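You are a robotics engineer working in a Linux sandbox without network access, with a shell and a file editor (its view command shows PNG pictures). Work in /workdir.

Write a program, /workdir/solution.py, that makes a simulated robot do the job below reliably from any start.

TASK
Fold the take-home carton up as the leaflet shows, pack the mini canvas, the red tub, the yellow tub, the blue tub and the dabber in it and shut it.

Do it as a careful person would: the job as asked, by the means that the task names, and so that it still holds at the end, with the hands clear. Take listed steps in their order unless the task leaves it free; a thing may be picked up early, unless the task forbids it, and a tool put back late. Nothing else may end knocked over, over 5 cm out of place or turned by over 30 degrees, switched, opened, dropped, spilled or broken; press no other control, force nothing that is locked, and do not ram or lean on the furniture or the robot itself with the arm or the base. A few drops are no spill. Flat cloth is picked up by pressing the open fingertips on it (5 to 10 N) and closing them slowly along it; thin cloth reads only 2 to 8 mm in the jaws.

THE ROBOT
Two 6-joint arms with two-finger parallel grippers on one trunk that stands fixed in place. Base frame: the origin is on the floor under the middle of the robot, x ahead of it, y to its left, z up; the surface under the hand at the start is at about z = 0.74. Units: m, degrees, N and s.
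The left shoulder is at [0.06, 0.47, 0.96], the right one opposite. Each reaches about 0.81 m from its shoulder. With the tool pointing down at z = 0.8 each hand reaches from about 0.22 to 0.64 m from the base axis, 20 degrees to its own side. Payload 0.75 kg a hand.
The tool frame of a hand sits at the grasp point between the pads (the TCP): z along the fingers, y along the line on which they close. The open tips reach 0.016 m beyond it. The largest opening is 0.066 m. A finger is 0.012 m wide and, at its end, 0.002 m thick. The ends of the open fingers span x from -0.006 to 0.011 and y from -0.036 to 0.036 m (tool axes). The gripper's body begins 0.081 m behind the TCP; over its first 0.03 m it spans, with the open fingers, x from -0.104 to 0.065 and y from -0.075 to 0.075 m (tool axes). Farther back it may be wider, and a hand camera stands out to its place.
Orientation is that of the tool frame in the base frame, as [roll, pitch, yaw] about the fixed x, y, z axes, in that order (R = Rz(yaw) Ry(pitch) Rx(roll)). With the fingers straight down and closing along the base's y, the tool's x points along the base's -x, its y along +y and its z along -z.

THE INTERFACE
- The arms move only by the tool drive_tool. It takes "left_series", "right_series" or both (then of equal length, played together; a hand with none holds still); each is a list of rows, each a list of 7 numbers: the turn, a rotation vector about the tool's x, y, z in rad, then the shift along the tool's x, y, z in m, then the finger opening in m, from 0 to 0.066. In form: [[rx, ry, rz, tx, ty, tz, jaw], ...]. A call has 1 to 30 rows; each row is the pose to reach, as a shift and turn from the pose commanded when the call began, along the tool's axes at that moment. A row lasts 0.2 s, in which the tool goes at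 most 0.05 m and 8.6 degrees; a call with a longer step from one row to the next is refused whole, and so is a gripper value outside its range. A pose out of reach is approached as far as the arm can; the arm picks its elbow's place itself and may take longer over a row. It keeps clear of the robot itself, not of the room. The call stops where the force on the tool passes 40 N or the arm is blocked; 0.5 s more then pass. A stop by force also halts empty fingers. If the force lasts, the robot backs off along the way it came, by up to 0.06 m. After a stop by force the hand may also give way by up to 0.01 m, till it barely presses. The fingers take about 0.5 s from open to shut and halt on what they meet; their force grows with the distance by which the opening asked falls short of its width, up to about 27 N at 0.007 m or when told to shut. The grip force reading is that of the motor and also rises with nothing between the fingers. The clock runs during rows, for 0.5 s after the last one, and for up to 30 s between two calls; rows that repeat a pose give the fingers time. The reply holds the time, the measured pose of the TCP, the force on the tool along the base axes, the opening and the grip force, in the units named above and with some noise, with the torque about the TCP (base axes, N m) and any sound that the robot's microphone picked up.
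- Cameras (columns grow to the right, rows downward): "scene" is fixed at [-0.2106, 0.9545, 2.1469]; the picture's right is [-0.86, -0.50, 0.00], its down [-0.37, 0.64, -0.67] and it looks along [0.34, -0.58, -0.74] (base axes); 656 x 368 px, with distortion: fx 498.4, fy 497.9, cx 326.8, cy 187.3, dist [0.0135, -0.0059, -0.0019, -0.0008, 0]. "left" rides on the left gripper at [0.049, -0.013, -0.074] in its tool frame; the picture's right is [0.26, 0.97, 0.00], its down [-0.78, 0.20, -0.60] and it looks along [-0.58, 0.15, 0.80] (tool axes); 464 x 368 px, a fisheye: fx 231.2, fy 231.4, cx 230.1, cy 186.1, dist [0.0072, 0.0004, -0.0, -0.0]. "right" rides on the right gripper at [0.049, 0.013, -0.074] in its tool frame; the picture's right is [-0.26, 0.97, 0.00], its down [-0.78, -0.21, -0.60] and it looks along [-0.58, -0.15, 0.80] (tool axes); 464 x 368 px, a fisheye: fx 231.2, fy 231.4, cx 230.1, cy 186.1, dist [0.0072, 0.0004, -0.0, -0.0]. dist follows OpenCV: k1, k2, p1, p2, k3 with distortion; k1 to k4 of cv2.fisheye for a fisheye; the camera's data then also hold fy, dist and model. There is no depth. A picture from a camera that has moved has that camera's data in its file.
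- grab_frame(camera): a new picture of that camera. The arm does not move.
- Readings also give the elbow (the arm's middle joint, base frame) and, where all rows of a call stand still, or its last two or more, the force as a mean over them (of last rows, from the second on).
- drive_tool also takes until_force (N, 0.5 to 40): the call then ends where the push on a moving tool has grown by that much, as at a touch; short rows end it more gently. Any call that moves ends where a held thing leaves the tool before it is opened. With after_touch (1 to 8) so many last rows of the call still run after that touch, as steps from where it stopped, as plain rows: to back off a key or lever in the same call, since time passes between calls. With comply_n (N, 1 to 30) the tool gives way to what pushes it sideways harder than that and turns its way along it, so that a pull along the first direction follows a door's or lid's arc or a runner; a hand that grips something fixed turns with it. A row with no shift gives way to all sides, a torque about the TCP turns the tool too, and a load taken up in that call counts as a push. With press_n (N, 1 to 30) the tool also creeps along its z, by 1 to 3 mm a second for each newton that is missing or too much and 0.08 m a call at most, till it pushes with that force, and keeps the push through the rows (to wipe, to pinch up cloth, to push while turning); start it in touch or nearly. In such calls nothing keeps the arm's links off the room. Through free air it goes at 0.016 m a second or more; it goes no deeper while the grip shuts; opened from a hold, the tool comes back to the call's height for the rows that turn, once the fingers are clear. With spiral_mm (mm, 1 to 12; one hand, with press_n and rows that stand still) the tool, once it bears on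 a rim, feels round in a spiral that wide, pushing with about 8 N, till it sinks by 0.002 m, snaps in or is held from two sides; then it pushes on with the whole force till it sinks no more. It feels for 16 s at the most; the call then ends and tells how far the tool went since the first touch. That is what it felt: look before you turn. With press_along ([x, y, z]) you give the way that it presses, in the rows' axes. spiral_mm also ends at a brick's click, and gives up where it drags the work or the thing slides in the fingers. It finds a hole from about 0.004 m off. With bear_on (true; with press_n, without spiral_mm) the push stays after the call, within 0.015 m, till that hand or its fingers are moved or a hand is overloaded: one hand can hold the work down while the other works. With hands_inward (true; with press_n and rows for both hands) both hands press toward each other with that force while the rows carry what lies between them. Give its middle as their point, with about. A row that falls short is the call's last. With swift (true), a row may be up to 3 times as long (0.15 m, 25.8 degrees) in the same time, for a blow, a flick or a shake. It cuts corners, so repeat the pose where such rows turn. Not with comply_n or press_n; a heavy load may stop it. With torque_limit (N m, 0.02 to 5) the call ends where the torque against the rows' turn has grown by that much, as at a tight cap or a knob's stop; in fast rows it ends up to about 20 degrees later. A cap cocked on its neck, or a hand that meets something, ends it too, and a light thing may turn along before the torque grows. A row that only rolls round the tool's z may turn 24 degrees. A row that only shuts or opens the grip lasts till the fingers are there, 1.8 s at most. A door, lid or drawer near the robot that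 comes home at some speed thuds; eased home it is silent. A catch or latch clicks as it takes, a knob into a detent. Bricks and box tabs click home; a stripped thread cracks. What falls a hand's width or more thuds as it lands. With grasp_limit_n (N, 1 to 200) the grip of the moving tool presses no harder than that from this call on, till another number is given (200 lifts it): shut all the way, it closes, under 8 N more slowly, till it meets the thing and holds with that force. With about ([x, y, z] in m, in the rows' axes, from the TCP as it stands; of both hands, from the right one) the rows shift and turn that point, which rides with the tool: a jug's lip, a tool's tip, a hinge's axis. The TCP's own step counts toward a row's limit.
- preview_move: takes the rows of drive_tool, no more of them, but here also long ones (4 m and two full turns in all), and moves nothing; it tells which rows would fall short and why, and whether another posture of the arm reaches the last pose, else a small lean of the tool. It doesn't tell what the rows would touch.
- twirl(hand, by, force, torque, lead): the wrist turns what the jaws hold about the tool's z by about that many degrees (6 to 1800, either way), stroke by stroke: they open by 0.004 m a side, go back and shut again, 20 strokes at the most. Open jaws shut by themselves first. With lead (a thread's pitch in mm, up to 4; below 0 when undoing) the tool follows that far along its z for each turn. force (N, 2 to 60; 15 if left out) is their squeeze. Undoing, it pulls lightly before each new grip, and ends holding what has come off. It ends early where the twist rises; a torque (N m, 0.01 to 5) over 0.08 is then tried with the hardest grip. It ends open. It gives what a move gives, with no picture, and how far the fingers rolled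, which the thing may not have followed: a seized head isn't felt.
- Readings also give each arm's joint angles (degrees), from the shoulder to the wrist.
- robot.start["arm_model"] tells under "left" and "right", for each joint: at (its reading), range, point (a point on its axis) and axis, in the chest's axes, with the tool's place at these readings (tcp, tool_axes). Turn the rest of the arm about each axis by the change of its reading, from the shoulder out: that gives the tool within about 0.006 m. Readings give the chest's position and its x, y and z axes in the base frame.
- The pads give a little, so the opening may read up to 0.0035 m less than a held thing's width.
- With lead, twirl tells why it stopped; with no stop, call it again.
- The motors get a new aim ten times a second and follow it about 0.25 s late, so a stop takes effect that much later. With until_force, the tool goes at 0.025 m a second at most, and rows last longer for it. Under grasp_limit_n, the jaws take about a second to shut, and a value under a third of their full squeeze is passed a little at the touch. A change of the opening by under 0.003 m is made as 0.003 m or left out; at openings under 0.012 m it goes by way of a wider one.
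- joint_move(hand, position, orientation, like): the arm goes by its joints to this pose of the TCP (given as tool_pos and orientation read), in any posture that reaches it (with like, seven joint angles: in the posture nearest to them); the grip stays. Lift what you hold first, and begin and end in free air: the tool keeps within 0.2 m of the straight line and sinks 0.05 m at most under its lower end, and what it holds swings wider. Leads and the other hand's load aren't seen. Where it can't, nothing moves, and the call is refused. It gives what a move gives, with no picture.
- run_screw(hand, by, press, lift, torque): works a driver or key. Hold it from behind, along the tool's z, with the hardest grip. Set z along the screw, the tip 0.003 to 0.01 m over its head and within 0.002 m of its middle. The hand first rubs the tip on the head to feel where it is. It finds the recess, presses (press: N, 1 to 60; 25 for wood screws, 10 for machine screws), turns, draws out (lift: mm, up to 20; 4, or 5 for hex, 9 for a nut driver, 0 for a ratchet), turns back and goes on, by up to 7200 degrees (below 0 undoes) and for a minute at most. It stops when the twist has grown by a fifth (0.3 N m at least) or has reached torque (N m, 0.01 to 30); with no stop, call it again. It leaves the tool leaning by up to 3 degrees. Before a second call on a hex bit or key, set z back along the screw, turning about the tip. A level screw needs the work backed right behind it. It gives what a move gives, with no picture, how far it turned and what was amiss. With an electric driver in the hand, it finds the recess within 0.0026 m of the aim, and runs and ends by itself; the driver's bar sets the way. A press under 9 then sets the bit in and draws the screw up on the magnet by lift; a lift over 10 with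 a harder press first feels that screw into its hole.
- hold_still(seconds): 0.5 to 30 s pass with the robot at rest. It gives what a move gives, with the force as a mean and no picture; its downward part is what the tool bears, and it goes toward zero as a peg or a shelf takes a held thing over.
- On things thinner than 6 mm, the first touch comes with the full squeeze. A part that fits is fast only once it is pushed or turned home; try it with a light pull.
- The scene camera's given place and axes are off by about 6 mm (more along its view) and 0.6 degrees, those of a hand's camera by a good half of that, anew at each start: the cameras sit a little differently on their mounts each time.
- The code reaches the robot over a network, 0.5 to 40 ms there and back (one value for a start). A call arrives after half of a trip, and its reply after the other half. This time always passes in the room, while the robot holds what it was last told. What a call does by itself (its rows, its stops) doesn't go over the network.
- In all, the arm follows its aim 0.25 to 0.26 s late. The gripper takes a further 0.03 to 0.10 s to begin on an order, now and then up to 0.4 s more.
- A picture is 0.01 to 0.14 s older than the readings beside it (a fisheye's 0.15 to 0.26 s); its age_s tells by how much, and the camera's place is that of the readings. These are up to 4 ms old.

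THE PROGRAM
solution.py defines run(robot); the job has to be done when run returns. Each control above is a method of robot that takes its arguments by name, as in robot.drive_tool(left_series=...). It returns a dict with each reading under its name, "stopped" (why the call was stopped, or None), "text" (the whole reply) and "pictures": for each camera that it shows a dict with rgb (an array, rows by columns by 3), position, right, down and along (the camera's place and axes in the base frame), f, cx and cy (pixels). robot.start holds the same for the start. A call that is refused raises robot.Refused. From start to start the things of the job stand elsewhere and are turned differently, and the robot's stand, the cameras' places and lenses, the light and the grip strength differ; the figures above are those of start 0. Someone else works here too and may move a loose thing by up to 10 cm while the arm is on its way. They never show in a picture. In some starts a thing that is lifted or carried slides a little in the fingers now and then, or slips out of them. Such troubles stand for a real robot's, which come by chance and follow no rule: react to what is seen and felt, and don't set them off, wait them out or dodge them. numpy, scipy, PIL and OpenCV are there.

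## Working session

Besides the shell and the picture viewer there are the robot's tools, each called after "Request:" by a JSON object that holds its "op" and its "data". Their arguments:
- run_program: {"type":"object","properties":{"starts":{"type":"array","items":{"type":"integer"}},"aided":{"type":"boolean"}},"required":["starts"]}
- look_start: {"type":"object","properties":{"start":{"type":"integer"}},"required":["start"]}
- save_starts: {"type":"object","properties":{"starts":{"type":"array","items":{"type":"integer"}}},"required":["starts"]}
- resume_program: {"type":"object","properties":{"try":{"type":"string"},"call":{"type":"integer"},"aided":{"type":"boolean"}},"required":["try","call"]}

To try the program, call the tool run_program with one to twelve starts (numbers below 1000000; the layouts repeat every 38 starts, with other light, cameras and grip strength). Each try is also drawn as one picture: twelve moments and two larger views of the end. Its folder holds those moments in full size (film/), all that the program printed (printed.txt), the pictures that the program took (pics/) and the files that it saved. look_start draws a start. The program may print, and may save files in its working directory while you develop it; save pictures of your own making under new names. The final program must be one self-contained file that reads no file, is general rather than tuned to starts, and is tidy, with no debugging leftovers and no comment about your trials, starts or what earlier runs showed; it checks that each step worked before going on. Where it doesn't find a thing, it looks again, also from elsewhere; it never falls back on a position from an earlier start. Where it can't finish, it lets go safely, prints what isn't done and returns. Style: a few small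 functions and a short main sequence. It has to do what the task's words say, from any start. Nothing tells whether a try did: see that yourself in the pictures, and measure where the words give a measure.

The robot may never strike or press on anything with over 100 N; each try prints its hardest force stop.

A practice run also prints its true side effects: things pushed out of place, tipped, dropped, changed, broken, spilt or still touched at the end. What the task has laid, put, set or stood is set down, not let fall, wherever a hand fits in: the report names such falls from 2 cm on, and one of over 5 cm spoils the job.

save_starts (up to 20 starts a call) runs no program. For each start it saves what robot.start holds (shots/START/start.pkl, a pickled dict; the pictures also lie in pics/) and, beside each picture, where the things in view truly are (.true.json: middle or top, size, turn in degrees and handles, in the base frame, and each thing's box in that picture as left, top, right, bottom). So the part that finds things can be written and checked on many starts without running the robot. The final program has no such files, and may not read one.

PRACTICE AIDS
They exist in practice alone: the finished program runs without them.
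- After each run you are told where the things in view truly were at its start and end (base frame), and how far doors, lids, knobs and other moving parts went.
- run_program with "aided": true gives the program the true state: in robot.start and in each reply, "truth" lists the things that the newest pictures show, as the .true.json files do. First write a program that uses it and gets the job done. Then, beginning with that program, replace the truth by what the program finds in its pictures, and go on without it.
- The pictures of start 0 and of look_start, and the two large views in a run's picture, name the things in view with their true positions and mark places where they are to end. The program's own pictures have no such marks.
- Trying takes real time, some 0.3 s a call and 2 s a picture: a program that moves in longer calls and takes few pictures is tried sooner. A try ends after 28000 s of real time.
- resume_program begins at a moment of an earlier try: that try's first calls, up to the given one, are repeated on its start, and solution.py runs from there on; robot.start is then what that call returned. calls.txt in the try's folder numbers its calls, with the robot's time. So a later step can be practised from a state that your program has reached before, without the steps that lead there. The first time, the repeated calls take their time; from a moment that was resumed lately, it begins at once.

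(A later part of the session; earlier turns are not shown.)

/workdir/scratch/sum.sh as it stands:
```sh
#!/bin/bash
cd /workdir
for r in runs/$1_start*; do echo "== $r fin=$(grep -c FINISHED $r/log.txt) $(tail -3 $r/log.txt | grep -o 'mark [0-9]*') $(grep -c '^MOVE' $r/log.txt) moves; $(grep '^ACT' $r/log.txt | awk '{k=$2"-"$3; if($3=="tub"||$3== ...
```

Request:
{"op": "run_program", "data": {"starts": [284,289,293,295,296,304,306,308,310,312,314,320], "aided": true}}

```text
start 284: the program ran to its end; ended at 919 s after 704 calls; force stops 0; side effects: none; picture: runs/082_start284/film.png
truly, at the start (base frame, m): take-home carton middle [0.378, -0.072, 0.741], turned 6.0 degrees; mini canvas middle [0.502, -0.435, 0.754], turned -124.0 degrees; take-home carton inside top [0.378, -0.07, 0.743], turned 6.0 degrees; red tub middle [0.416, 0.445, 0.756], turned -112.0 degrees; yellow tub middle [0.483, 0.418, 0.756], turned -72.0 degrees; blue tub middle [0.549, 0.391, 0.756], turned -32.0 degrees; dabber middle [0.41, -0.366, 0.754], turned -34.0 degrees; take-home carton lid middle [0.354, 0.163, 0.741], turned to -0.0 degrees (shut 90.0, open 0.0); take-home carton right lid wing middle [0.458, 0.178, 0.741], turned to 0.0 degrees (shut 90.0, open 0.0); take-home carton lid flap middle [0.342, 0.274, 0.741], turned to 0.0 degrees (shut 90.0, open 0.0); take-home carton back wall middle [0.366, 0.048, 0.741], turned to -0.0 degrees (shut 90.0, open 0.0); take-home carton left lid wing middle [0.248, 0.155, 0.741], turned to 0.0 degrees (shut 90.0, open 0.0); take-home carton right back ear middle [0.481, 0.06, 0.741], turned to 0.0 degrees (shut 90.0, open 0.0); take-home carton left back ear middle [0.251, 0.036, 0.741], turned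 to 0.0 degrees (shut 90.0, open 0.0); take-home carton left side middle [0.263, -0.084, 0.741], turned to -0.0 degrees (shut 90.0, open 0.0); take-home carton left front ear middle [0.276, -0.206, 0.741], turned to -0.0 degrees (shut 90.0, open 0.0)
truly, at the end (base frame, m): take-home carton middle [0.373, -0.09, 0.741], turned 1.0 degrees; take-home carton inside top [0.373, -0.088, 0.743], turned 1.0 degrees; take-home carton wall top middle [0.375, -0.183, 0.79], turned to 82.0 degrees (shut 90.0, open 0.0); take-home carton left front ear middle [0.313, -0.185, 0.766], turned to 89.6 degrees (shut 90.0, open 0.0); take-home carton front wall middle [0.375, -0.187, 0.766], turned to 89.5 degrees (shut 90.0, open 0.0); take-home carton inner wall middle [0.375, -0.18, 0.767], turned to 97.1 degrees (shut 90.0, open 0.0); canvas board middle [0.442, -0.403, 0.749], turned -122.0 degrees; tub board middle [0.493, 0.422, 0.749], turned -112.0 degrees; take-home carton lid middle [0.372, -0.083, 0.786], turned to 94.5 degrees (shut 90.0, open 0.0); take-home carton left side middle [0.281, -0.092, 0.766], turned to 89.6 degrees (shut 90.0, open 0.0); take-home carton left lid wing middle [0.287, -0.088, 0.767], turned to 94.1 degrees (shut 90.0, open 0.0); take-home carton right side middle [0.464, -0.088, 0.766], turned to 89.6 degrees (shut 90.0, open 0.0); take-home carton back wall middle [0.37, 0.008, 0.766], turned to 87.5 degrees (shut 90.0, open 0.0); take-home carton left back ear middle [0.306, 0.002, 0.766], turned to 89.5 degrees (shut 90.0, open 0.0)
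truly, parts that move: take-home carton lid turns from 90 (shut) to 0 (open) degrees: -0 at the start, -1.4 to 94.7 on the way, 94.5 at the end; take-home carton right lid wing turns from 90 (shut) to 0 (open) degrees: 0 at the start, 0 to 172 on the way, 95.3 at the end; take-home carton lid flap turns from 90 (shut) to 0 (open) degrees: 0 at the start, 0 to 121.2 on the way, 85.2 at the end; take-home carton back wall turns from 90 (shut) to 0 (open) degrees: -0 at the start, -0.9 to 91 on the way, 87.5 at the end; take-home carton left lid wing turns from 90 (shut) to 0 (open) degrees: 0 at the start, 0 to 172 on the way, 94.1 at the end; take-home carton right back ear turns from 90 (shut) to 0 (open) degrees: 0 at the start, -8.6 to 172 on the way, 97 at the end; take-home carton left back ear turns from 90 (shut) to 0 (open) degrees: 0 at the start, -11.6 to 172 on the way, 89.5 at the end; take-home carton left side turns from 90 (shut) to 0 (open) degrees: -0 at the start, -0 to 140.1 on the way, 89.6 at the end

start 289: the program ran to its end; ended at 1013 s after 720 calls; force stops 0; side effects: none; picture: runs/082_start289/film.png
truly, at the start (base frame, m): take-home carton middle [0.453, -0.007, 0.741], turned -7.0 degrees; mini canvas middle [0.618, -0.324, 0.754], turned -107.0 degrees; take-home carton inside top [0.453, -0.006, 0.743], turned -7.0 degrees; red tub middle [0.546, 0.577, 0.756], turned 175.0 degrees; yellow tub middle [0.54, 0.505, 0.756], turned -145.0 degrees; blue tub middle [0.534, 0.434, 0.756], turned -105.0 degrees; dabber middle [0.51, -0.286, 0.754], turned -17.0 degrees; take-home carton left lid wing middle [0.376, 0.243, 0.741], turned to 0.0 degrees (shut 90.0, open 0.0); take-home carton lid middle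 [0.481, 0.227, 0.741], turned to 0.0 degrees (shut 90.0, open 0.0); take-home carton left side middle [0.338, 0.006, 0.741], turned to 0.0 degrees (shut 90.0, open 0.0); take-home carton lid flap middle [0.494, 0.337, 0.741], turned to 0.0 degrees (shut 90.0, open 0.0); take-home carton left back ear middle [0.353, 0.126, 0.741], turned to 0.0 degrees (shut 90.0, open 0.0); take-home carton left front ear middle [0.324, -0.115, 0.741], turned to -0.0 degrees (shut 90.0, open 0.0); take-home carton back wall middle [0.467, 0.113, 0.741], turned to -0.0 degrees (shut 90.0, open 0.0); take-home carton front wall middle [0.439, -0.127, 0.741], turned to -0.0 degrees (shut 90.0, open 0.0); take-home carton wall top middle [0.435, -0.154, 0.741], turned to -0.0 degrees (shut 90.0, open 0.0)
truly, at the end (base frame, m): take-home carton middle [0.387, -0.118, 0.741], turned 0.0 degrees; take-home carton inside top [0.387, -0.116, 0.743], turned 0.0 degrees; take-home carton wall top middle [0.387, -0.212, 0.79], turned to 81.3 degrees (shut 90.0, open 0.0); take-home carton front wall middle [0.387, -0.215, 0.766], turned to 89.5 degrees (shut 90.0, open 0.0); take-home carton inner wall middle [0.387, -0.208, 0.767], turned to 97.8 degrees (shut 90.0, open 0.0); take-home carton lid flap middle [0.387, -0.203, 0.763], turned to 85.3 degrees (shut 90.0, open 0.0); take-home carton lid middle [0.387, -0.111, 0.786], turned to 94.5 degrees (shut 90.0, open 0.0); take-home carton left side middle [0.295, -0.118, 0.766], turned to 89.6 degrees (shut 90.0, open 0.0); take-home carton left lid wing middle [0.302, -0.113, 0.767], turned to 94.7 degrees (shut 90.0, open 0.0); take-home carton right side middle [0.479, -0.118, 0.766], turned to 89.6 degrees (shut 90.0, open 0.0);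 canvas board middle [0.586, -0.318, 0.749], turned -109.0 degrees; tub board middle [0.547, 0.497, 0.749], turned 175.0 degrees; take-home carton left back ear middle [0.323, -0.025, 0.766], turned to 90.1 degrees (shut 90.0, open 0.0); take-home carton back wall middle [0.387, -0.02, 0.766], turned to 87.6 degrees (shut 90.0, open 0.0)
truly, parts that move: take-home carton left lid wing turns from 90 (shut) to 0 (open) degrees: 0 at the start, -0.3 to 172 on the way, 94.7 at the end; take-home carton lid turns from 90 (shut) to 0 (open) degrees: 0 at the start, -1.5 to 94.5 on the way, 94.5 at the end; take-home carton left side turns from 90 (shut) to 0 (open) degrees: 0 at the start, -0.1 to 139.3 on the way, 89.6 at the end; take-home carton lid flap turns from 90 (shut) to 0 (open) degrees: 0 at the start, 0 to 122.1 on the way, 85.3 at the end; take-home carton left back ear turns from 90 (shut) to 0 (open) degrees: 0 at the start, -9.9 to 172 on the way, 90.1 at the end; take-home carton left front ear turns from 90 (shut) to 0 (open) degrees: -0 at the start, -10 to 147.5 on the way, 89.6 at the end; take-home carton back wall turns from 90 (shut) to 0 (open) degrees: -0 at the start, -1.1 to 91.3 on the way, 87.6 at the end; take-home carton front wall turns from 90 (shut) to 0 (open) degrees: -0 at the start, -0.3 to 93.6 on the way, 89.5 at the end

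start 293: the program ran to its end; ended at 1433 s after 1069 calls; force stops 1, the hardest at 40 N; side effects: none; picture: runs/082_start293/film.png
truly, at the start (base frame, m): take-home carton middle [0.366, -0.195, 0.741], turned -4.0 degrees; mini canvas middle [0.503, -0.476, 0.754], turned -76.0 degrees; take-home carton inside top [0.367, -0.193, 0.743], turned -4.0 degrees; red tub middle [0.413, 0.407, 0.756], turned -148.0 degrees; yellow tub middle [0.451, 0.346, 0.756], turned -108.0 degrees; blue tub middle [0.49, 0.285, 0.756], turned -68.0 degrees; dabber middle [0.39, -0.5, 0.754], turned 14.0 degrees; take-home carton right side middle [0.482, -0.203, 0.741], turned to 0.0 degrees (shut 90.0, open 0.0); take-home carton back wall middle [0.375, -0.074, 0.741], turned to -0.0 degrees (shut 90.0, open 0.0); take-home carton left side middle [0.251, -0.187, 0.741], turned to 0.0 degrees (shut 90.0, open 0.0); take-home carton front wall middle [0.358, -0.315, 0.741], turned to -0.0 degrees (shut 90.0, open 0.0); take-home carton lid middle [0.383, 0.041, 0.741], turned to 0.0 degrees (shut 90.0, open 0.0); take-home carton wall top middle [0.356, -0.343, 0.741], turned to -0.0 degrees (shut 90.0, open 0.0); take-home carton left lid wing middle [0.278, 0.052, 0.741], turned to 0.0 degrees (shut 90.0, open 0.0); take-home carton right back ear middle [0.49, -0.083, 0.741], turned to 0.0 degrees (shut 90.0, open 0.0); take-home carton lid flap middle [0.391, 0.152, 0.741], turned to 0.0 degrees (shut 90.0, open 0.0)
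truly, at the end (base frame, m): take-home carton middle [0.379, -0.086, 0.741], turned 1.0 degrees; take-home carton inside top [0.379, -0.084, 0.743], turned 1.0 degrees; take-home carton wall top middle [0.381, -0.179, 0.79], turned to 82.9 degrees (shut 90.0, open 0.0); take-home carton left front ear middle [0.319, -0.181, 0.766], turned to 89.6 degrees (shut 90.0, open 0.0); take-home carton front wall middle [0.382, -0.183, 0.766], turned to 89.4 degrees (shut 90.0, open 0.0); tub board middle [0.462, 0.343, 0.749], turned -148.0 degrees; take-home carton inner wall middle [0.381, -0.176, 0.767], turned to 96.2 degrees (shut 90.0, open 0.0); canvas board middle [0.445, -0.491, 0.749], turned -76.0 degrees; take-home carton lid middle [0.379, -0.079, 0.786], turned to 94.5 degrees (shut 90.0, open 0.0); take-home carton left side middle [0.287, -0.088, 0.766], turned to 89.6 degrees (shut 90.0, open 0.0); take-home carton left lid wing middle [0.293, -0.084, 0.767], turned to 94.3 degrees (shut 90.0, open 0.0); take-home carton right side middle [0.471, -0.084, 0.766], turned to 89.6 degrees (shut 90.0, open 0.0); take-home carton back wall middle [0.377, 0.012, 0.766], turned to 87.5 degrees (shut 90.0, open 0.0); take-home carton left back ear middle [0.312, 0.006, 0.766], turned to 89.6 degrees (shut 90.0, open 0.0); carton leaflet middle [0.719, -0.149, 0.873], turned -97.0 degrees
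truly, parts that move: take-home carton right side turns from 90 (shut) to 0 (open) degrees: 0 at the start, 0 to 142 on the way, 89.6 at the end; take-home carton back wall turns from 90 (shut) to 0 (open) degrees: -0 at the start, -0.2 to 91.4 on the way, 87.5 at the end; take-home carton left side turns from 90 (shut) to 0 (open) degrees: 0 at the start, 0 to 141.4 on the way, 89.6 at the end; take-home carton front wall turns from 90 (shut) to 0 (open) degrees: -0 at the start, -0 to 93.7 on the way, 89.4 at the end; take-home carton lid turns from 90 (shut) to 0 (open) degrees: 0 at the start, -1.7 to 94.5 on the way, 94.5 at the end; take-home carton wall top turns from 90 (shut) to 0 (open) degrees: -0 at the start, -0.5 to 101.3 on the way, 82.9 at the end; take-home carton left lid wing turns from 90 (shut) to 0 (open) degrees: 0 at the start, -0.1 to 172 on the way, 94.3 at the end; take-home carton right back ear turns from 90 (shut) to 0 (open) degrees: 0 at the start, -15.9 to 172 on the way, 89.6 at the end

start 295: the program ran to its end; ended at 916 s after 687 calls; force stops 0; side effects: none; picture: runs/082_start295/film.png
truly, at the start (base frame, m): take-home carton middle [0.459, -0.059, 0.741], turned 15.0 degrees; mini canvas middle [0.522, -0.391, 0.754], turned -103.0 degrees; take-home carton inside top [0.459, -0.057, 0.743], turned 15.0 degrees; red tub middle [0.554, 0.377, 0.756], turned 70.0 degrees; yellow tub middle [0.487, 0.402, 0.756], turned 110.0 degrees; blue tub middle [0.419, 0.426, 0.756], turned 150.0 degrees; dabber middle [0.411, -0.361, 0.754], turned -13.0 degrees; take-home carton left lid wing middle [0.296, 0.146, 0.741], turned to 0.0 degrees (shut 90.0, open 0.0); take-home carton lid middle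 [0.399, 0.169, 0.741], turned to 0.0 degrees (shut 90.0, open 0.0); take-home carton left back ear middle [0.317, 0.028, 0.741], turned to 0.0 degrees (shut 90.0, open 0.0); take-home carton left side middle [0.348, -0.089, 0.741], turned to 0.0 degrees (shut 90.0, open 0.0); take-home carton back wall middle [0.429, 0.058, 0.741], turned to -0.0 degrees (shut 90.0, open 0.0); take-home carton lid flap middle [0.371, 0.277, 0.741], turned to 0.0 degrees (shut 90.0, open 0.0); take-home carton left front ear middle [0.379, -0.207, 0.741], turned to -0.0 degrees (shut 90.0, open 0.0); take-home carton right lid wing middle [0.501, 0.199, 0.741], turned to 0.0 degrees (shut 90.0, open 0.0); take-home carton front wall middle [0.49, -0.176, 0.741], turned to -0.0 degrees (shut 90.0, open 0.0)
truly, at the end (base frame, m): take-home carton middle [0.381, -0.096, 0.741], turned 1.0 degrees; take-home carton inside top [0.381, -0.094, 0.743], turned 1.0 degrees; take-home carton wall top middle [0.382, -0.19, 0.79], turned to 81.2 degrees (shut 90.0, open 0.0); take-home carton left front ear middle [0.319, -0.19, 0.766], turned to 89.6 degrees (shut 90.0, open 0.0); take-home carton front wall middle [0.382, -0.193, 0.766], turned to 89.5 degrees (shut 90.0, open 0.0); take-home carton inner wall middle [0.382, -0.186, 0.767], turned to 97.9 degrees (shut 90.0, open 0.0); canvas board middle [0.463, -0.379, 0.749], turned -102.0 degrees; tub board middle [0.476, 0.397, 0.749], turned 70.0 degrees; take-home carton lid middle [0.38, -0.089, 0.786], turned to 94.5 degrees (shut 90.0, open 0.0); take-home carton left side middle [0.289, -0.097, 0.766], turned to 89.6 degrees (shut 90.0, open 0.0); take-home carton left lid wing middle [0.295, -0.093, 0.767], turned to 94.6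 degrees (shut 90.0, open 0.0); take-home carton right side middle [0.472, -0.095, 0.766], turned to 89.6 degrees (shut 90.0, open 0.0); take-home carton left back ear middle [0.315, -0.004, 0.766], turned to 89.7 degrees (shut 90.0, open 0.0); take-home carton back wall middle [0.379, 0.002, 0.766], turned to 87.5 degrees (shut 90.0, open 0.0)
truly, parts that move: take-home carton left lid wing turns from 90 (shut) to 0 (open) degrees: 0 at the start, 0 to 172 on the way, 94.6 at the end; take-home carton lid turns from 90 (shut) to 0 (open) degrees: 0 at the start, -1.2 to 94.5 on the way, 94.5 at the end; take-home carton left back ear turns from 90 (shut) to 0 (open) degrees: 0 at the start, -12.9 to 172 on the way, 89.7 at the end; take-home carton left side turns from 90 (shut) to 0 (open) degrees: 0 at the start, 0 to 140.7 on the way, 89.6 at the end; take-home carton back wall turns from 90 (shut) to 0 (open) degrees: -0 at the start, -0.8 to 91.3 on the way, 87.5 at the end; take-home carton lid flap turns from 90 (shut) to 0 (open) degrees: 0 at the start, 0 to 119.9 on the way, 85.2 at the end; take-home carton left front ear turns from 90 (shut) to 0 (open) degrees: -0 at the start, -12.9 to 135.6 on the way, 89.6 at the end; take-home carton right lid wing turns from 90 (shut) to 0 (open) degrees: 0 at the start, 0 to 172 on the way, 95.7 at the end

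start 296: the program ran to its end; ended at 884 s after 689 calls; force stops 0; side effects: none; picture: runs/082_start296/film.png
truly, at the start (base frame, m): take-home carton middle [0.386, -0.043, 0.741], turned -5.0 degrees; mini canvas middle [0.502, -0.42, 0.754], turned -55.0 degrees; take-home carton inside top [0.386, -0.041, 0.743], turned -5.0 degrees; red tub middle [0.538, 0.359, 0.756], turned 76.0 degrees; yellow tub middle [0.468, 0.377, 0.756], turned 116.0 degrees; blue tub middle [0.398, 0.395, 0.756], turned 156.0 degrees; dabber middle [0.405, -0.482, 0.754], turned 35.0 degrees; take-home carton front wall middle [0.374, -0.163, 0.741], turned to -0.0 degrees (shut 90.0, open 0.0); take-home carton left front ear middle [0.259, -0.154, 0.741], turned to -0.0 degrees (shut 90.0, open 0.0); take-home carton wall top middle [0.372, -0.19, 0.741], turned to -0.0 degrees (shut 90.0, open 0.0); take-home carton left side middle [0.27, -0.032, 0.741], turned to 0.0 degrees (shut 90.0, open 0.0); take-home carton inner wall middle [0.369, -0.217, 0.741], turned to 0.0 degrees (shut 90.0, open 0.0); take-home carton right front ear middle [0.489, -0.175, 0.741], turned to -0.0 degrees (shut 90.0, open 0.0); take-home carton right side middle [0.501, -0.054, 0.741], turned to 0.0 degrees (shut 90.0, open 0.0); take-home carton left lid wing middle [0.303, 0.206, 0.741], turned to 0.0 degrees (shut 90.0, open 0.0); take-home carton back wall middle [0.397, 0.078, 0.741], turned to -0.0 degrees (shut 90.0, open 0.0)
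truly, at the end (base frame, m): take-home carton middle [0.372, -0.097, 0.741], turned 0.0 degrees; take-home carton inside top [0.372, -0.095, 0.743], turned 0.0 degrees; take-home carton wall top middle [0.372, -0.19, 0.79], turned to 80.1 degrees (shut 90.0, open 0.0); take-home carton front wall middle [0.372, -0.193, 0.766], turned to 89.5 degrees (shut 90.0, open 0.0); take-home carton inner wall middle [0.372, -0.186, 0.767], turned to 98.9 degrees (shut 90.0, open 0.0); tub board middle [0.458, 0.371, 0.749], turned 76.0 degrees; canvas board middle [0.45, -0.456, 0.749], turned -55.0 degrees; take-home carton lid middle [0.372, -0.09, 0.786], turned to 94.5 degrees (shut 90.0, open 0.0); take-home carton left side middle [0.28, -0.097, 0.766], turned to 89.6 degrees (shut 90.0, open 0.0); take-home carton left lid wing middle [0.286, -0.092, 0.767], turned to 94.1 degrees (shut 90.0, open 0.0); take-home carton right side middle [0.463, -0.096, 0.766], turned to 89.6 degrees (shut 90.0, open 0.0); take-home carton left back ear middle [0.307, -0.004, 0.766], turned to 89.7 degrees (shut 90.0, open 0.0); take-home carton back wall middle [0.371, 0.001, 0.766], turned to 87.5 degrees (shut 90.0, open 0.0)
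truly, parts that move: take-home carton front wall turns from 90 (shut) to 0 (open) degrees: -0 at the start, -0 to 92.2 on the way, 89.5 at the end; take-home carton left front ear turns from 90 (shut) to 0 (open) degrees: -0 at the start, -14 to 136.1 on the way, 89.6 at the end; take-home carton wall top turns from 90 (shut) to 0 (open) degrees: -0 at the start, -0 to 101.4 on the way, 80.1 at the end; take-home carton left side turns from 90 (shut) to 0 (open) degrees: 0 at the start, 0 to 141.2 on the way, 89.6 at the end; take-home carton inner wall turns from 90 (shut) to 0 (open) degrees: 0 at the start, 0 to 109.2 on the way, 98.9 at the end; take-home carton right front ear turns from 90 (shut) to 0 (open) degrees: -0 at the start, -7.9 to 137.8 on the way, 89.6 at the end; take-home carton right side turns from 90 (shut) to 0 (open) degrees: 0 at the start, 0 to 138.4 on the way, 89.6 at the end; take-home carton left lid wing turns from 90 (shut) to 0 (open) degrees: 0 at the start, 0 to 172 on the way, 94.1 at the end

start 304: the program ran to its end; ended at 942 s after 702 calls; force stops 0; side effects: none; picture: runs/082_start304/film.png
truly, at the start (base frame, m): take-home carton middle [0.484, -0.184, 0.741], turned 19.0 degrees; mini canvas middle [0.512, -0.541, 0.754], turned -134.0 degrees; take-home carton inside top [0.483, -0.182, 0.743], turned 19.0 degrees; red tub middle [0.449, 0.401, 0.756], turned -155.0 degrees; yellow tub middle [0.479, 0.336, 0.756], turned -115.0 degrees; blue tub middle [0.51, 0.27, 0.756], turned -75.0 degrees; dabber middle [0.433, -0.458, 0.754], turned -44.0 degrees; take-home carton lid flap middle [0.373, 0.145, 0.741], turned to 0.0 degrees (shut 90.0, open 0.0); take-home carton left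 lid wing middle [0.307, 0.01, 0.741], turned to 0.0 degrees (shut 90.0, open 0.0); take-home carton lid middle [0.408, 0.04, 0.741], turned to 0.0 degrees (shut 90.0, open 0.0); take-home carton left side middle [0.374, -0.221, 0.741], turned to 0.0 degrees (shut 90.0, open 0.0); take-home carton right lid wing middle [0.507, 0.077, 0.741], turned to 0.0 degrees (shut 90.0, open 0.0); take-home carton left back ear middle [0.336, -0.107, 0.741], turned to 0.0 degrees (shut 90.0, open 0.0); take-home carton left front ear middle [0.413, -0.337, 0.741], turned to -0.0 degrees (shut 90.0, open 0.0); take-home carton back wall middle [0.445, -0.069, 0.741], turned to -0.0 degrees (shut 90.0, open 0.0); take-home carton front wall middle [0.522, -0.298, 0.741], turned to -0.0 degrees (shut 90.0, open 0.0)
truly, at the end (base frame, m): take-home carton middle [0.377, -0.096, 0.741], turned 2.0 degrees; take-home carton inside top [0.377, -0.094, 0.743], turned 2.0 degrees; take-home carton wall top middle [0.381, -0.189, 0.79], turned to 81.0 degrees (shut 90.0, open 0.0); take-home carton front wall middle [0.381, -0.192, 0.766], turned to 89.5 degrees (shut 90.0, open 0.0); take-home carton inner wall middle [0.381, -0.185, 0.767], turned to 98.1 degrees (shut 90.0, open 0.0); tub board middle [0.496, 0.334, 0.749], turned -152.0 degrees; take-home carton left side middle [0.285, -0.099, 0.766], turned to 89.5 degrees (shut 90.0, open 0.0); take-home carton lid middle [0.377, -0.089, 0.786], turned to 93.5 degrees (shut 90.0, open 0.0); take-home carton left lid wing middle [0.291, -0.095, 0.767], turned to 94.4 degrees (shut 90.0, open 0.0); canvas board middle [0.474, -0.494, 0.749], turned -136.0 degrees; take-home carton right side middle [0.469, -0.092, 0.766], turned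 to 89.5 degrees (shut 90.0, open 0.0); take-home carton left back ear middle [0.309, -0.005, 0.766], turned to 91.1 degrees (shut 90.0, open 0.0); take-home carton back wall middle [0.373, 0.002, 0.766], turned to 88.6 degrees (shut 90.0, open 0.0)
truly, parts that move: take-home carton lid flap turns from 90 (shut) to 0 (open) degrees: 0 at the start, 0 to 119.4 on the way, 86.5 at the end; take-home carton left lid wing turns from 90 (shut) to 0 (open) degrees: 0 at the start, 0 to 172 on the way, 94.4 at the end; take-home carton lid turns from 90 (shut) to 0 (open) degrees: 0 at the start, -1.7 to 93.5 on the way, 93.5 at the end; take-home carton left side turns from 90 (shut) to 0 (open) degrees: 0 at the start, 0 to 142.3 on the way, 89.5 at the end; take-home carton right lid wing turns from 90 (shut) to 0 (open) degrees: 0 at the start, 0 to 172 on the way, 95.6 at the end; take-home carton left back ear turns from 90 (shut) to 0 (open) degrees: 0 at the start, -17 to 172 on the way, 91.1 at the end; take-home carton left front ear turns from 90 (shut) to 0 (open) degrees: -0 at the start, -17 to 139.8 on the way, 89.6 at the end; take-home carton back wall turns from 90 (shut) to 0 (open) degrees: -0 at the start, -0.7 to 91 on the way, 88.6 at the end

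start 306: the program ran to its end; ended at 887 s after 686 calls; force stops 0; side effects: none; picture: runs/082_start306/film.png
truly, at the start (base frame, m): take-home carton middle [0.442, -0.051, 0.741], turned -16.0 degrees; mini canvas middle [0.51, -0.366, 0.754], turned 70.0 degrees; take-home carton inside top [0.443, -0.049, 0.743], turned -16.0 degrees; red tub middle [0.523, 0.503, 0.756], turned 144.0 degrees; yellow tub middle [0.481, 0.445, 0.756], turned -176.0 degrees; blue tub middle [0.438, 0.387, 0.756], turned -136.0 degrees; take-home carton left lid wing middle [0.406, 0.208, 0.741], turned to 0.0 degrees (shut 90.0, open 0.0); take-home carton front wall middle [0.409, -0.167, 0.741], turned to -0.0 degrees (shut 90.0, open 0.0); take-home carton wall top middle [0.402, -0.193, 0.741], turned to -0.0 degrees (shut 90.0, open 0.0); take-home carton inner wall middle [0.394, -0.219, 0.741], turned to 0.0 degrees (shut 90.0, open 0.0); take-home carton lid middle [0.507, 0.177, 0.741], turned to 0.0 degrees (shut 90.0, open 0.0); take-home carton left front ear middle [0.298, -0.137, 0.741], turned to -0.0 degrees (shut 90.0, open 0.0); take-home carton lid flap middle [0.537, 0.283, 0.741], turned to 0.0 degrees (shut 90.0, open 0.0); take-home carton right front ear middle [0.52, -0.2, 0.741], turned to -0.0 degrees (shut 90.0, open 0.0); take-home carton left side middle [0.331, -0.019, 0.741], turned to 0.0 degrees (shut 90.0, open 0.0); take-home carton left back ear middle [0.364, 0.096, 0.741], turned to 0.0 degrees (shut 90.0, open 0.0)
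truly, at the end (base frame, m): take-home carton middle [0.388, -0.096, 0.741], turned 1.0 degrees; take-home carton inside top [0.388, -0.094, 0.743], turned 1.0 degrees; take-home carton wall top middle [0.39, -0.189, 0.79], turned to 82.6 degrees (shut 90.0, open 0.0); take-home carton front wall middle [0.39, -0.193, 0.766], turned to 89.4 degrees (shut 90.0, open 0.0); take-home carton inner wall middle [0.39, -0.186, 0.767], turned to 96.5 degrees (shut 90.0, open 0.0); tub board middle [0.48, 0.435, 0.749], turned 142.0 degrees; take-home carton lid middle [0.388, -0.089, 0.786], turned to 93.8 degrees (shut 90.0, open 0.0); take-home carton left side middle [0.296, -0.097, 0.766], turned to 89.5 degrees (shut 90.0, open 0.0); take-home carton left lid wing middle [0.302, -0.093, 0.767], turned to 94.4 degrees (shut 90.0, open 0.0); canvas board middle [0.563, -0.393, 0.749], turned 68.0 degrees; take-home carton right side middle [0.48, -0.094, 0.766], turned to 89.5 degrees (shut 90.0, open 0.0); take-home carton left back ear middle [0.322, -0.004, 0.766], turned to 90.4 degrees (shut 90.0, open 0.0); take-home carton back wall middle [0.386, 0.002, 0.766], turned to 88.1 degrees (shut 90.0, open 0.0)
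truly, parts that move: take-home carton left lid wing turns from 90 (shut) to 0 (open) degrees: 0 at the start, 0 to 172 on the way, 94.4 at the end; take-home carton front wall turns from 90 (shut) to 0 (open) degrees: -0 at the start, -0 to 94.4 on the way, 89.4 at the end; take-home carton wall top turns from 90 (shut) to 0 (open) degrees: -0 at the start, -0 to 103.8 on the way, 82.6 at the end; take-home carton inner wall turns from 90 (shut) to 0 (open) degrees: 0 at the start, 0 to 108.6 on the way, 96.5 at the end; take-home carton lid turns from 90 (shut) to 0 (open) degrees: 0 at the start, -1.4 to 93.8 on the way, 93.8 at the end; take-home carton left front ear turns from 90 (shut) to 0 (open) degrees: -0 at the start, -13.7 to 137.2 on the way, 89.6 at the end; take-home carton lid flap turns from 90 (shut) to 0 (open) degrees: 0 at the start, 0 to 121.5 on the way, 86 at the end; take-home carton right front ear turns from 90 (shut) to 0 (open) degrees: -0 at the start, -5.6 to 134.2 on the way, 89.6 at the end

start 308: the program ran to its end; ended at 974 s after 726 calls; force stops 0; side effects: none; picture: runs/082_start308/film.png
truly, at the start (base frame, m): take-home carton middle [0.394, -0.141, 0.741], turned -16.0 degrees; mini canvas middle [0.539, -0.444, 0.754], turned -99.0 degrees; take-home carton inside top [0.394, -0.139, 0.743], turned -16.0 degrees; red tub middle [0.461, 0.34, 0.756], turned 54.0 degrees; yellow tub middle [0.403, 0.383, 0.756], turned 94.0 degrees; blue tub middle [0.345, 0.425, 0.756], turned 134.0 degrees; dabber middle [0.426, -0.421, 0.754], turned -9.0 degrees; take-home carton front wall middle [0.361, -0.257, 0.741], turned to -0.0 degrees (shut 90.0, open 0.0); take-home carton wall top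 middle [0.353, -0.283, 0.741], turned to -0.0 degrees (shut 90.0, open 0.0); take-home carton left side middle [0.283, -0.109, 0.741], turned to 0.0 degrees (shut 90.0, open 0.0); take-home carton right side middle [0.505, -0.172, 0.741], turned to 0.0 degrees (shut 90.0, open 0.0); take-home carton inner wall middle [0.346, -0.309, 0.741], turned to 0.0 degrees (shut 90.0, open 0.0); take-home carton left front ear middle [0.249, -0.227, 0.741], turned to -0.0 degrees (shut 90.0, open 0.0); take-home carton right front ear middle [0.471, -0.29, 0.741], turned to -0.0 degrees (shut 90.0, open 0.0); take-home carton back wall middle [0.427, -0.024, 0.741], turned to -0.0 degrees (shut 90.0, open 0.0); take-home carton left lid wing middle [0.358, 0.119, 0.741], turned to 0.0 degrees (shut 90.0, open 0.0)
truly, at the end (base frame, m): take-home carton middle [0.381, -0.104, 0.741], turned 0.0 degrees; take-home carton inside top [0.381, -0.102, 0.743], turned 0.0 degrees; take-home carton wall top middle [0.381, -0.197, 0.79], turned to 80.2 degrees (shut 90.0, open 0.0); tub board middle [0.39, 0.385, 0.749], turned 54.0 degrees; take-home carton front wall middle [0.381, -0.201, 0.766], turned to 89.5 degrees (shut 90.0, open 0.0); take-home carton inner wall middle [0.381, -0.194, 0.767], turned to 98.8 degrees (shut 90.0, open 0.0); canvas board middle [0.479, -0.435, 0.749], turned -99.0 degrees; take-home carton lid middle [0.381, -0.097, 0.786], turned to 93.8 degrees (shut 90.0, open 0.0); take-home carton left side middle [0.289, -0.104, 0.766], turned to 89.5 degrees (shut 90.0, open 0.0); take-home carton left lid wing middle [0.296, -0.1, 0.767], turned to 94.1 degrees (shut 90.0, open 0.0); take-home carton right side middle [0.473, -0.104, 0.766], turned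 to 89.5 degrees (shut 90.0, open 0.0); take-home carton left back ear middle [0.316, -0.011, 0.766], turned to 90.8 degrees (shut 90.0, open 0.0); take-home carton back wall middle [0.381, -0.007, 0.766], turned to 88.3 degrees (shut 90.0, open 0.0)
truly, parts that move: take-home carton front wall turns from 90 (shut) to 0 (open) degrees: -0 at the start, -0 to 91.5 on the way, 89.5 at the end; take-home carton wall top turns from 90 (shut) to 0 (open) degrees: -0 at the start, -0 to 98.3 on the way, 80.2 at the end; take-home carton left side turns from 90 (shut) to 0 (open) degrees: 0 at the start, 0 to 139.9 on the way, 89.5 at the end; take-home carton right side turns from 90 (shut) to 0 (open) degrees: 0 at the start, 0 to 140.7 on the way, 89.5 at the end; take-home carton inner wall turns from 90 (shut) to 0 (open) degrees: 0 at the start, -0.9 to 108.5 on the way, 98.8 at the end; take-home carton left front ear turns from 90 (shut) to 0 (open) degrees: -0 at the start, -11.1 to 138.2 on the way, 89.6 at the end; take-home carton right front ear turns from 90 (shut) to 0 (open) degrees: -0 at the start, -12.7 to 137.3 on the way, 89.6 at the end; take-home carton back wall turns from 90 (shut) to 0 (open) degrees: -0 at the start, -0.2 to 91.6 on the way, 88.3 at the end

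start 310: the program ran to its end; ended at 956 s after 744 calls; force stops 0; side effects: none; picture: runs/082_start310/film.png
truly, at the start (base frame, m): take-home carton middle [0.449, -0.066, 0.741], turned -17.0 degrees; mini canvas middle [0.516, -0.457, 0.754], turned 175.0 degrees; take-home carton inside top [0.449, -0.064, 0.743], turned -17.0 degrees; red tub middle [0.5, 0.515, 0.756], turned 167.0 degrees; yellow tub middle [0.483, 0.445, 0.756], turned -153.0 degrees; blue tub middle [0.467, 0.375, 0.756], turned -113.0 degrees; dabber middle [0.531, -0.343, 0.754], turned -95.0 degrees; take-home carton left back ear middle [0.374, 0.083, 0.741], turned to 0.0 degrees (shut 90.0, open 0.0); take-home carton left lid wing middle [0.419, 0.194, 0.741], turned to 0.0 degrees (shut 90.0, open 0.0); take-home carton left front ear middle [0.302, -0.149, 0.741], turned to -0.0 degrees (shut 90.0, open 0.0); take-home carton left side middle [0.338, -0.032, 0.741], turned to 0.0 degrees (shut 90.0, open 0.0); take-home carton back wall middle [0.485, 0.049, 0.741], turned to -0.0 degrees (shut 90.0, open 0.0); take-home carton lid middle [0.519, 0.16, 0.741], turned to 0.0 degrees (shut 90.0, open 0.0); take-home carton front wall middle [0.413, -0.181, 0.741], turned to -0.0 degrees (shut 90.0, open 0.0); take-home carton wall top middle [0.405, -0.208, 0.741], turned to -0.0 degrees (shut 90.0, open 0.0); take-home carton inner wall middle [0.397, -0.233, 0.741], turned to 0.0 degrees (shut 90.0, open 0.0)
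truly, at the end (base frame, m): take-home carton middle [0.374, -0.086, 0.741], turned 2.0 degrees; take-home carton inside top [0.374, -0.085, 0.743], turned 2.0 degrees; take-home carton wall top middle [0.377, -0.18, 0.79], turned to 80.0 degrees (shut 90.0, open 0.0); take-home carton front wall middle [0.377, -0.183, 0.766], turned to 89.5 degrees (shut 90.0, open 0.0); take-home carton inner wall middle [0.377, -0.176, 0.767], turned to 99.0 degrees (shut 90.0, open 0.0); tub board middle [0.489, 0.436, 0.749], turned 167.0 degrees; canvas board middle [0.519, -0.398, 0.749], turned 176.0 degrees; take-home carton lid middle [0.374, -0.079, 0.786], turned to 94.3 degrees (shut 90.0, open 0.0); take-home carton left side middle [0.282, -0.089, 0.766], turned to 89.5 degrees (shut 90.0, open 0.0); take-home carton left lid wing middle [0.289, -0.084, 0.767], turned to 94.9 degrees (shut 90.0, open 0.0); take-home carton right side middle [0.466, -0.084, 0.766], turned to 89.5 degrees (shut 90.0, open 0.0); take-home carton back wall middle [0.371, 0.011, 0.766], turned to 87.7 degrees (shut 90.0, open 0.0); take-home carton left back ear middle [0.307, 0.005, 0.766], turned to 89.9 degrees (shut 90.0, open 0.0)
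truly, parts that move: take-home carton left back ear turns from 90 (shut) to 0 (open) degrees: 0 at the start, -12.5 to 172 on the way, 89.9 at the end; take-home carton left lid wing turns from 90 (shut) to 0 (open) degrees: 0 at the start, 0 to 172 on the way, 94.9 at the end; take-home carton left front ear turns from 90 (shut) to 0 (open) degrees: -0 at the start, -12.5 to 136 on the way, 89.6 at the end; take-home carton left side turns from 90 (shut) to 0 (open) degrees: 0 at the start, 0 to 140.5 on the way, 89.5 at the end; take-home carton back wall turns from 90 (shut) to 0 (open) degrees: -0 at the start, -1 to 91.8 on the way, 87.7 at the end; take-home carton lid turns from 90 (shut) to 0 (open) degrees: 0 at the start, -1.4 to 94.3 on the way, 94.3 at the end; take-home carton front wall turns from 90 (shut) to 0 (open) degrees: -0 at the start, -0 to 94.6 on the way, 89.5 at the end; take-home carton wall top turns from 90 (shut) to 0 (open) degrees: -0 at the start, -0 to 99.8 on the way, 80 at the end

start 312: the program ran to its end; ended at 875 s after 696 calls; force stops 0; side effects: none; picture: runs/082_start312/film.png
truly, at the start (base frame, m): take-home carton middle [0.376, -0.053, 0.741], turned -5.0 degrees; mini canvas middle [0.491, -0.358, 0.754], turned 94.0 degrees; take-home carton inside top [0.376, -0.051, 0.743], turned -5.0 degrees; red tub middle [0.341, 0.435, 0.756], turned -110.0 degrees; yellow tub middle [0.408, 0.411, 0.756], turned -70.0 degrees; blue tub middle [0.476, 0.386, 0.756], turned -30.0 degrees; dabber middle [0.606, -0.355, 0.754], turned -176.0 degrees; take-home carton lid middle [0.396, 0.182, 0.741], turned to 0.0 degrees (shut 90.0, open 0.0); take-home carton front wall middle [0.366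, -0.173, 0.741], turned to -0.0 degrees (shut 90.0, open 0.0); take-home carton left lid wing middle [0.291, 0.194, 0.741], turned to 0.0 degrees (shut 90.0, open 0.0); take-home carton wall top middle [0.364, -0.201, 0.741], turned to -0.0 degrees (shut 90.0, open 0.0); take-home carton left side middle [0.261, -0.043, 0.741], turned to -0.0 degrees (shut 90.0, open 0.0); take-home carton left front ear middle [0.251, -0.165, 0.741], turned to -0.0 degrees (shut 90.0, open 0.0); take-home carton lid flap middle [0.405, 0.293, 0.741], turned to 0.0 degrees (shut 90.0, open 0.0); take-home carton inner wall middle [0.362, -0.227, 0.741], turned to 0.0 degrees (shut 90.0, open 0.0); take-home carton back wall middle [0.386, 0.067, 0.741], turned to -0.0 degrees (shut 90.0, open 0.0)
truly, at the end (base frame, m): take-home carton middle [0.382, -0.09, 0.741], turned 2.0 degrees; take-home carton inside top [0.382, -0.088, 0.743], turned 2.0 degrees; take-home carton wall top middle [0.385, -0.184, 0.79], turned to 81.6 degrees (shut 90.0, open 0.0); take-home carton front wall middle [0.386, -0.187, 0.766], turned to 89.5 degrees (shut 90.0, open 0.0); tub board middle [0.419, 0.415, 0.749], turned -110.0 degrees; take-home carton inner wall middle [0.385, -0.18, 0.767], turned to 97.5 degrees (shut 90.0, open 0.0); canvas board middle [0.551, -0.354, 0.749], turned 94.0 degrees; take-home carton lid middle [0.382, -0.083, 0.786], turned to 94.4 degrees (shut 90.0, open 0.0); take-home carton left side middle [0.291, -0.093, 0.766], turned to 89.5 degrees (shut 90.0, open 0.0); take-home carton left lid wing middle [0.297, -0.088, 0.767], turned to 93.9 degrees (shut 90.0, open 0.0); take-home carton right side middle [0.474, -0.087, 0.766], turned to 89.5 degrees (shut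 90.0, open 0.0); take-home carton left back ear middle [0.315, 0.001, 0.766], turned to 89.8 degrees (shut 90.0, open 0.0); take-home carton back wall middle [0.379, 0.007, 0.766], turned to 87.6 degrees (shut 90.0, open 0.0)
truly, parts that move: take-home carton lid turns from 90 (shut) to 0 (open) degrees: 0 at the start, -1.5 to 94.4 on the way, 94.4 at the end; take-home carton front wall turns from 90 (shut) to 0 (open) degrees: -0 at the start, -0 to 93.6 on the way, 89.5 at the end; take-home carton left lid wing turns from 90 (shut) to 0 (open) degrees: 0 at the start, 0 to 172 on the way, 93.9 at the end; take-home carton wall top turns from 90 (shut) to 0 (open) degrees: -0 at the start, -0 to 105 on the way, 81.6 at the end; take-home carton left side turns from 90 (shut) to 0 (open) degrees: -0 at the start, -0 to 142 on the way, 89.5 at the end; take-home carton left front ear turns from 90 (shut) to 0 (open) degrees: -0 at the start, -16.1 to 138 on the way, 89.6 at the end; take-home carton lid flap turns from 90 (shut) to 0 (open) degrees: 0 at the start, 0 to 121 on the way, 85.4 at the end; take-home carton inner wall turns from 90 (shut) to 0 (open) degrees: 0 at the start, 0 to 108.6 on the way, 97.5 at the end

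start 314: the program ran to its end; ended at 1012 s after 768 calls; force stops 0; side effects: none; picture: runs/082_start314/film.png
truly, at the start (base frame, m): take-home carton middle [0.393, -0.104, 0.741], turned 13.0 degrees; mini canvas middle [0.592, -0.386, 0.754], turned -63.0 degrees; take-home carton inside top [0.392, -0.102, 0.743], turned 13.0 degrees; red tub middle [0.482, 0.366, 0.756], turned -94.0 degrees; yellow tub middle [0.553, 0.362, 0.756], turned -54.0 degrees; blue tub middle [0.625, 0.357, 0.756], turned -14.0 degrees; dabber middle [0.488, -0.434, 0.754], turned 27.0 degrees; take-home carton lid middle [0.338, 0.126, 0.741], turned to -0.0 degrees (shut 90.0, open 0.0); take-home carton left lid wing middle [0.234, 0.104, 0.741], turned to 0.0 degrees (shut 90.0, open 0.0); take-home carton lid flap middle [0.312, 0.234, 0.741], turned to 0.0 degrees (shut 90.0, open 0.0); take-home carton right lid wing middle [0.44, 0.154, 0.741], turned to 0.0 degrees (shut 90.0, open 0.0); take-home carton back wall middle [0.364, 0.014, 0.741], turned to -0.0 degrees (shut 90.0, open 0.0); take-home carton left side middle [0.28, -0.131, 0.741], turned to 0.0 degrees (shut 90.0, open 0.0); take-home carton left back ear middle [0.252, -0.014, 0.741], turned to 0.0 degrees (shut 90.0, open 0.0); take-home carton right back ear middle [0.477, 0.04, 0.741], turned to 0.0 degrees (shut 90.0, open 0.0); take-home carton left front ear middle [0.309, -0.25, 0.741], turned to -0.0 degrees (shut 90.0, open 0.0)
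truly, at the end (base frame, m): take-home carton middle [0.385, -0.101, 0.741], turned 0.0 degrees; take-home carton inside top [0.385, -0.1, 0.743], turned 0.0 degrees; take-home carton wall top middle [0.385, -0.195, 0.79], turned to 81.6 degrees (shut 90.0, open 0.0); take-home carton front wall middle [0.385, -0.198, 0.766], turned to 89.5 degrees (shut 90.0, open 0.0); take-home carton inner wall middle [0.385, -0.191, 0.767], turned to 97.5 degrees (shut 90.0, open 0.0); take-home carton lid middle [0.385, -0.096, 0.786], turned to 93.1 degrees (shut 90.0, open 0.0); take-home carton left side middle [0.294, -0.101, 0.766], turned to 89.5 degrees (shut 90.0, open 0.0); take-home carton left lid wing middle [0.3, -0.098, 0.767], turned to 94.6 degrees (shut 90.0, open 0.0); canvas board middle [0.538, -0.414, 0.749], turned -63.0 degrees; tub board middle [0.562, 0.369, 0.749], turned -94.0 degrees; take-home carton right side middle [0.477, -0.102, 0.766], turned to 89.5 degrees (shut 90.0, open 0.0); take-home carton left back ear middle [0.321, -0.009, 0.766], turned to 91.6 degrees (shut 90.0, open 0.0); take-home carton back wall middle [0.386, -0.004, 0.766], turned to 89.0 degrees (shut 90.0, open 0.0)
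truly, parts that move: take-home carton lid turns from 90 (shut) to 0 (open) degrees: -0 at the start, -1.4 to 93.1 on the way, 93.1 at the end; take-home carton left lid wing turns from 90 (shut) to 0 (open) degrees: 0 at the start, 0 to 172 on the way, 94.6 at the end; take-home carton lid flap turns from 90 (shut) to 0 (open) degrees: 0 at the start, 0 to 115.9 on the way, 87 at the end; take-home carton right lid wing turns from 90 (shut) to 0 (open) degrees: 0 at the start, 0 to 172 on the way, 95.7 at the end; take-home carton back wall turns from 90 (shut) to 0 (open) degrees: -0 at the start, -0.1 to 91.4 on the way, 89 at the end; take-home carton left side turns from 90 (shut) to 0 (open) degrees: 0 at the start, 0 to 141 on the way, 89.5 at the end; take-home carton left back ear turns from 90 (shut) to 0 (open) degrees: 0 at the start, -13.6 to 172 on the way, 91.6 at the end; take-home carton right back ear turns from 90 (shut) to 0 (open) degrees: 0 at the start, -6.7 to 172 on the way, 98.1 at the end

start 320: the program ran to its end; ended at 1101 s after 815 calls; force stops 1, the hardest at 40 N; side effects: none; picture: runs/082_start320/film.png
truly, at the start (base frame, m): take-home carton middle [0.495, -0.158, 0.741], turned 17.0 degrees; mini canvas middle [0.442, -0.446, 0.754], turned 69.0 degrees; take-home carton inside top [0.494, -0.156, 0.743], turned 17.0 degrees; red tub middle [0.41, 0.275, 0.756], turned -89.0 degrees; yellow tub middle [0.482, 0.277, 0.756], turned -49.0 degrees; blue tub middle [0.554, 0.279, 0.756], turned -9.0 degrees; dabber middle [0.548, -0.492, 0.754], turned 159.0 degrees; take-home carton left lid wing middle [0.324, 0.041, 0.741], turned to 0.0 degrees (shut 90.0, open 0.0); take-home carton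 lid middle [0.426, 0.068, 0.741], turned to 0.0 degrees (shut 90.0, open 0.0); take-home carton lid flap middle [0.394, 0.174, 0.741], turned to 0.0 degrees (shut 90.0, open 0.0); take-home carton left back ear middle [0.349, -0.076, 0.741], turned to 0.0 degrees (shut 90.0, open 0.0); take-home carton back wall middle [0.46, -0.042, 0.741], turned to -0.0 degrees (shut 90.0, open 0.0); take-home carton right lid wing middle [0.526, 0.102, 0.741], turned to 0.0 degrees (shut 90.0, open 0.0); take-home carton left side middle [0.384, -0.191, 0.741], turned to 0.0 degrees (shut 90.0, open 0.0); take-home carton left front ear middle [0.42, -0.309, 0.741], turned to -0.0 degrees (shut 90.0, open 0.0); take-home carton right back ear middle [0.57, -0.009, 0.741], turned to 0.0 degrees (shut 90.0, open 0.0)
truly, at the end (base frame, m): take-home carton inside top [0.404, -0.096, 0.743], turned 0.0 degrees; take-home carton wall top middle [0.403, -0.191, 0.79], turned to 82.4 degrees (shut 90.0, open 0.0); take-home carton left front ear middle [0.341, -0.191, 0.766], turned to 89.6 degrees (shut 90.0, open 0.0); take-home carton front wall middle [0.403, -0.194, 0.766], turned to 89.5 degrees (shut 90.0, open 0.0); take-home carton inner wall middle [0.403, -0.187, 0.767], turned to 96.7 degrees (shut 90.0, open 0.0); tub board middle [0.49, 0.285, 0.749], turned -89.0 degrees; canvas board middle [0.498, -0.467, 0.749], turned 69.0 degrees; take-home carton left side middle [0.312, -0.097, 0.766], turned to 89.5 degrees (shut 90.0, open 0.0); take-home carton left lid wing middle [0.319, -0.093, 0.767], turned to 94.7 degrees (shut 90.0, open 0.0); take-home carton lid middle [0.404, -0.091, 0.786], turned to 93.6 degrees (shut 90.0, open 0.0); take-home carton right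 side middle [0.496, -0.098, 0.766], turned to 89.5 degrees (shut 90.0, open 0.0); take-home carton left back ear middle [0.34, -0.004, 0.766], turned to 91.0 degrees (shut 90.0, open 0.0); take-home carton back wall middle [0.405, 0.0, 0.766], turned to 88.5 degrees (shut 90.0, open 0.0)
truly, parts that move: take-home carton left lid wing turns from 90 (shut) to 0 (open) degrees: 0 at the start, -0.1 to 172 on the way, 94.7 at the end; take-home carton lid turns from 90 (shut) to 0 (open) degrees: 0 at the start, -1.6 to 93.6 on the way, 93.6 at the end; take-home carton lid flap turns from 90 (shut) to 0 (open) degrees: 0 at the start, 0 to 120.1 on the way, 86.4 at the end; take-home carton left back ear turns from 90 (shut) to 0 (open) degrees: 0 at the start, -16.7 to 172 on the way, 91 at the end; take-home carton back wall turns from 90 (shut) to 0 (open) degrees: -0 at the start, -0.1 to 91.3 on the way, 88.5 at the end; take-home carton right lid wing turns from 90 (shut) to 0 (open) degrees: 0 at the start, 0 to 172 on the way, 95.5 at the end; take-home carton left side turns from 90 (shut) to 0 (open) degrees: 0 at the start, 0 to 142.2 on the way, 89.5 at the end; take-home carton left front ear turns from 90 (shut) to 0 (open) degrees: -0 at the start, -16.7 to 137.2 on the way, 89.6 at the end
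```

```bash
cd /workdir; scratch/sum.sh 082 | cut -c1-330
```

```text
== runs/082_start284 fin=1 mark 702 6 moves; yellow-pick×2 
   ACT yellow tub pick 12.1 :: UPSET 607 nothing is in the jaws
== runs/082_start289 fin=1 mark 718 7 moves; blue-place×2 
   ACT blue tub place 4 :: UPSET 645 a pose was out of reach
== runs/082_start293 fin=1 mark 1067 8 moves; sideL-lift×2 wingL-lift×8 
   ACT sideL lay 11.8 :: UPSET 155 stopped in row 4 (left hand): the force on the tool passed its limit at 40 N (the readings are from after the stop)
== runs/082_start295 fin=1 mark 685 6 moves; red-pick×2 
== runs/082_start296 fin=1 mark 687 7 moves; 
== runs/082_start304 fin=1 mark 700 7 moves; 
== runs/082_start306 fin=1 mark 684 5 moves; yellow-pick×2 
   ACT yellow tub pick 12.5 :: UPSET 589 nothing is in the jaws
== runs/082_start308 fin=1 mark 724 6 moves; wingL-lift×2 
== runs/082_start310 fin=1 mark 742 6 moves; wingL-lift×2 front-roll_front×2 
== runs/082_start312 fin=1 mark 694 6 moves; dabber-pick×3 
== runs/082_start314 fin=1 mark 766 7 moves; wingR-lift×2 wingL-lift×2 
== runs/082_start320 fin=1 mark 813 7 moves; wingR-lift×3 wingL-lift×2 
   ACT wingR lift 3.7 :: UPSET 403 stopped in row 16 (left hand): the arm was blocked; the commanded pose is now the measured one
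   ACT wingR lift 2.1 :: UPSET 438 stopped in row 4 (right hand): the force on the tool passed its limit at 40 N (the readings are from after the stop
   ACT wingL lift 4.1 :: UPSET 552 the carton does not look as expected
```

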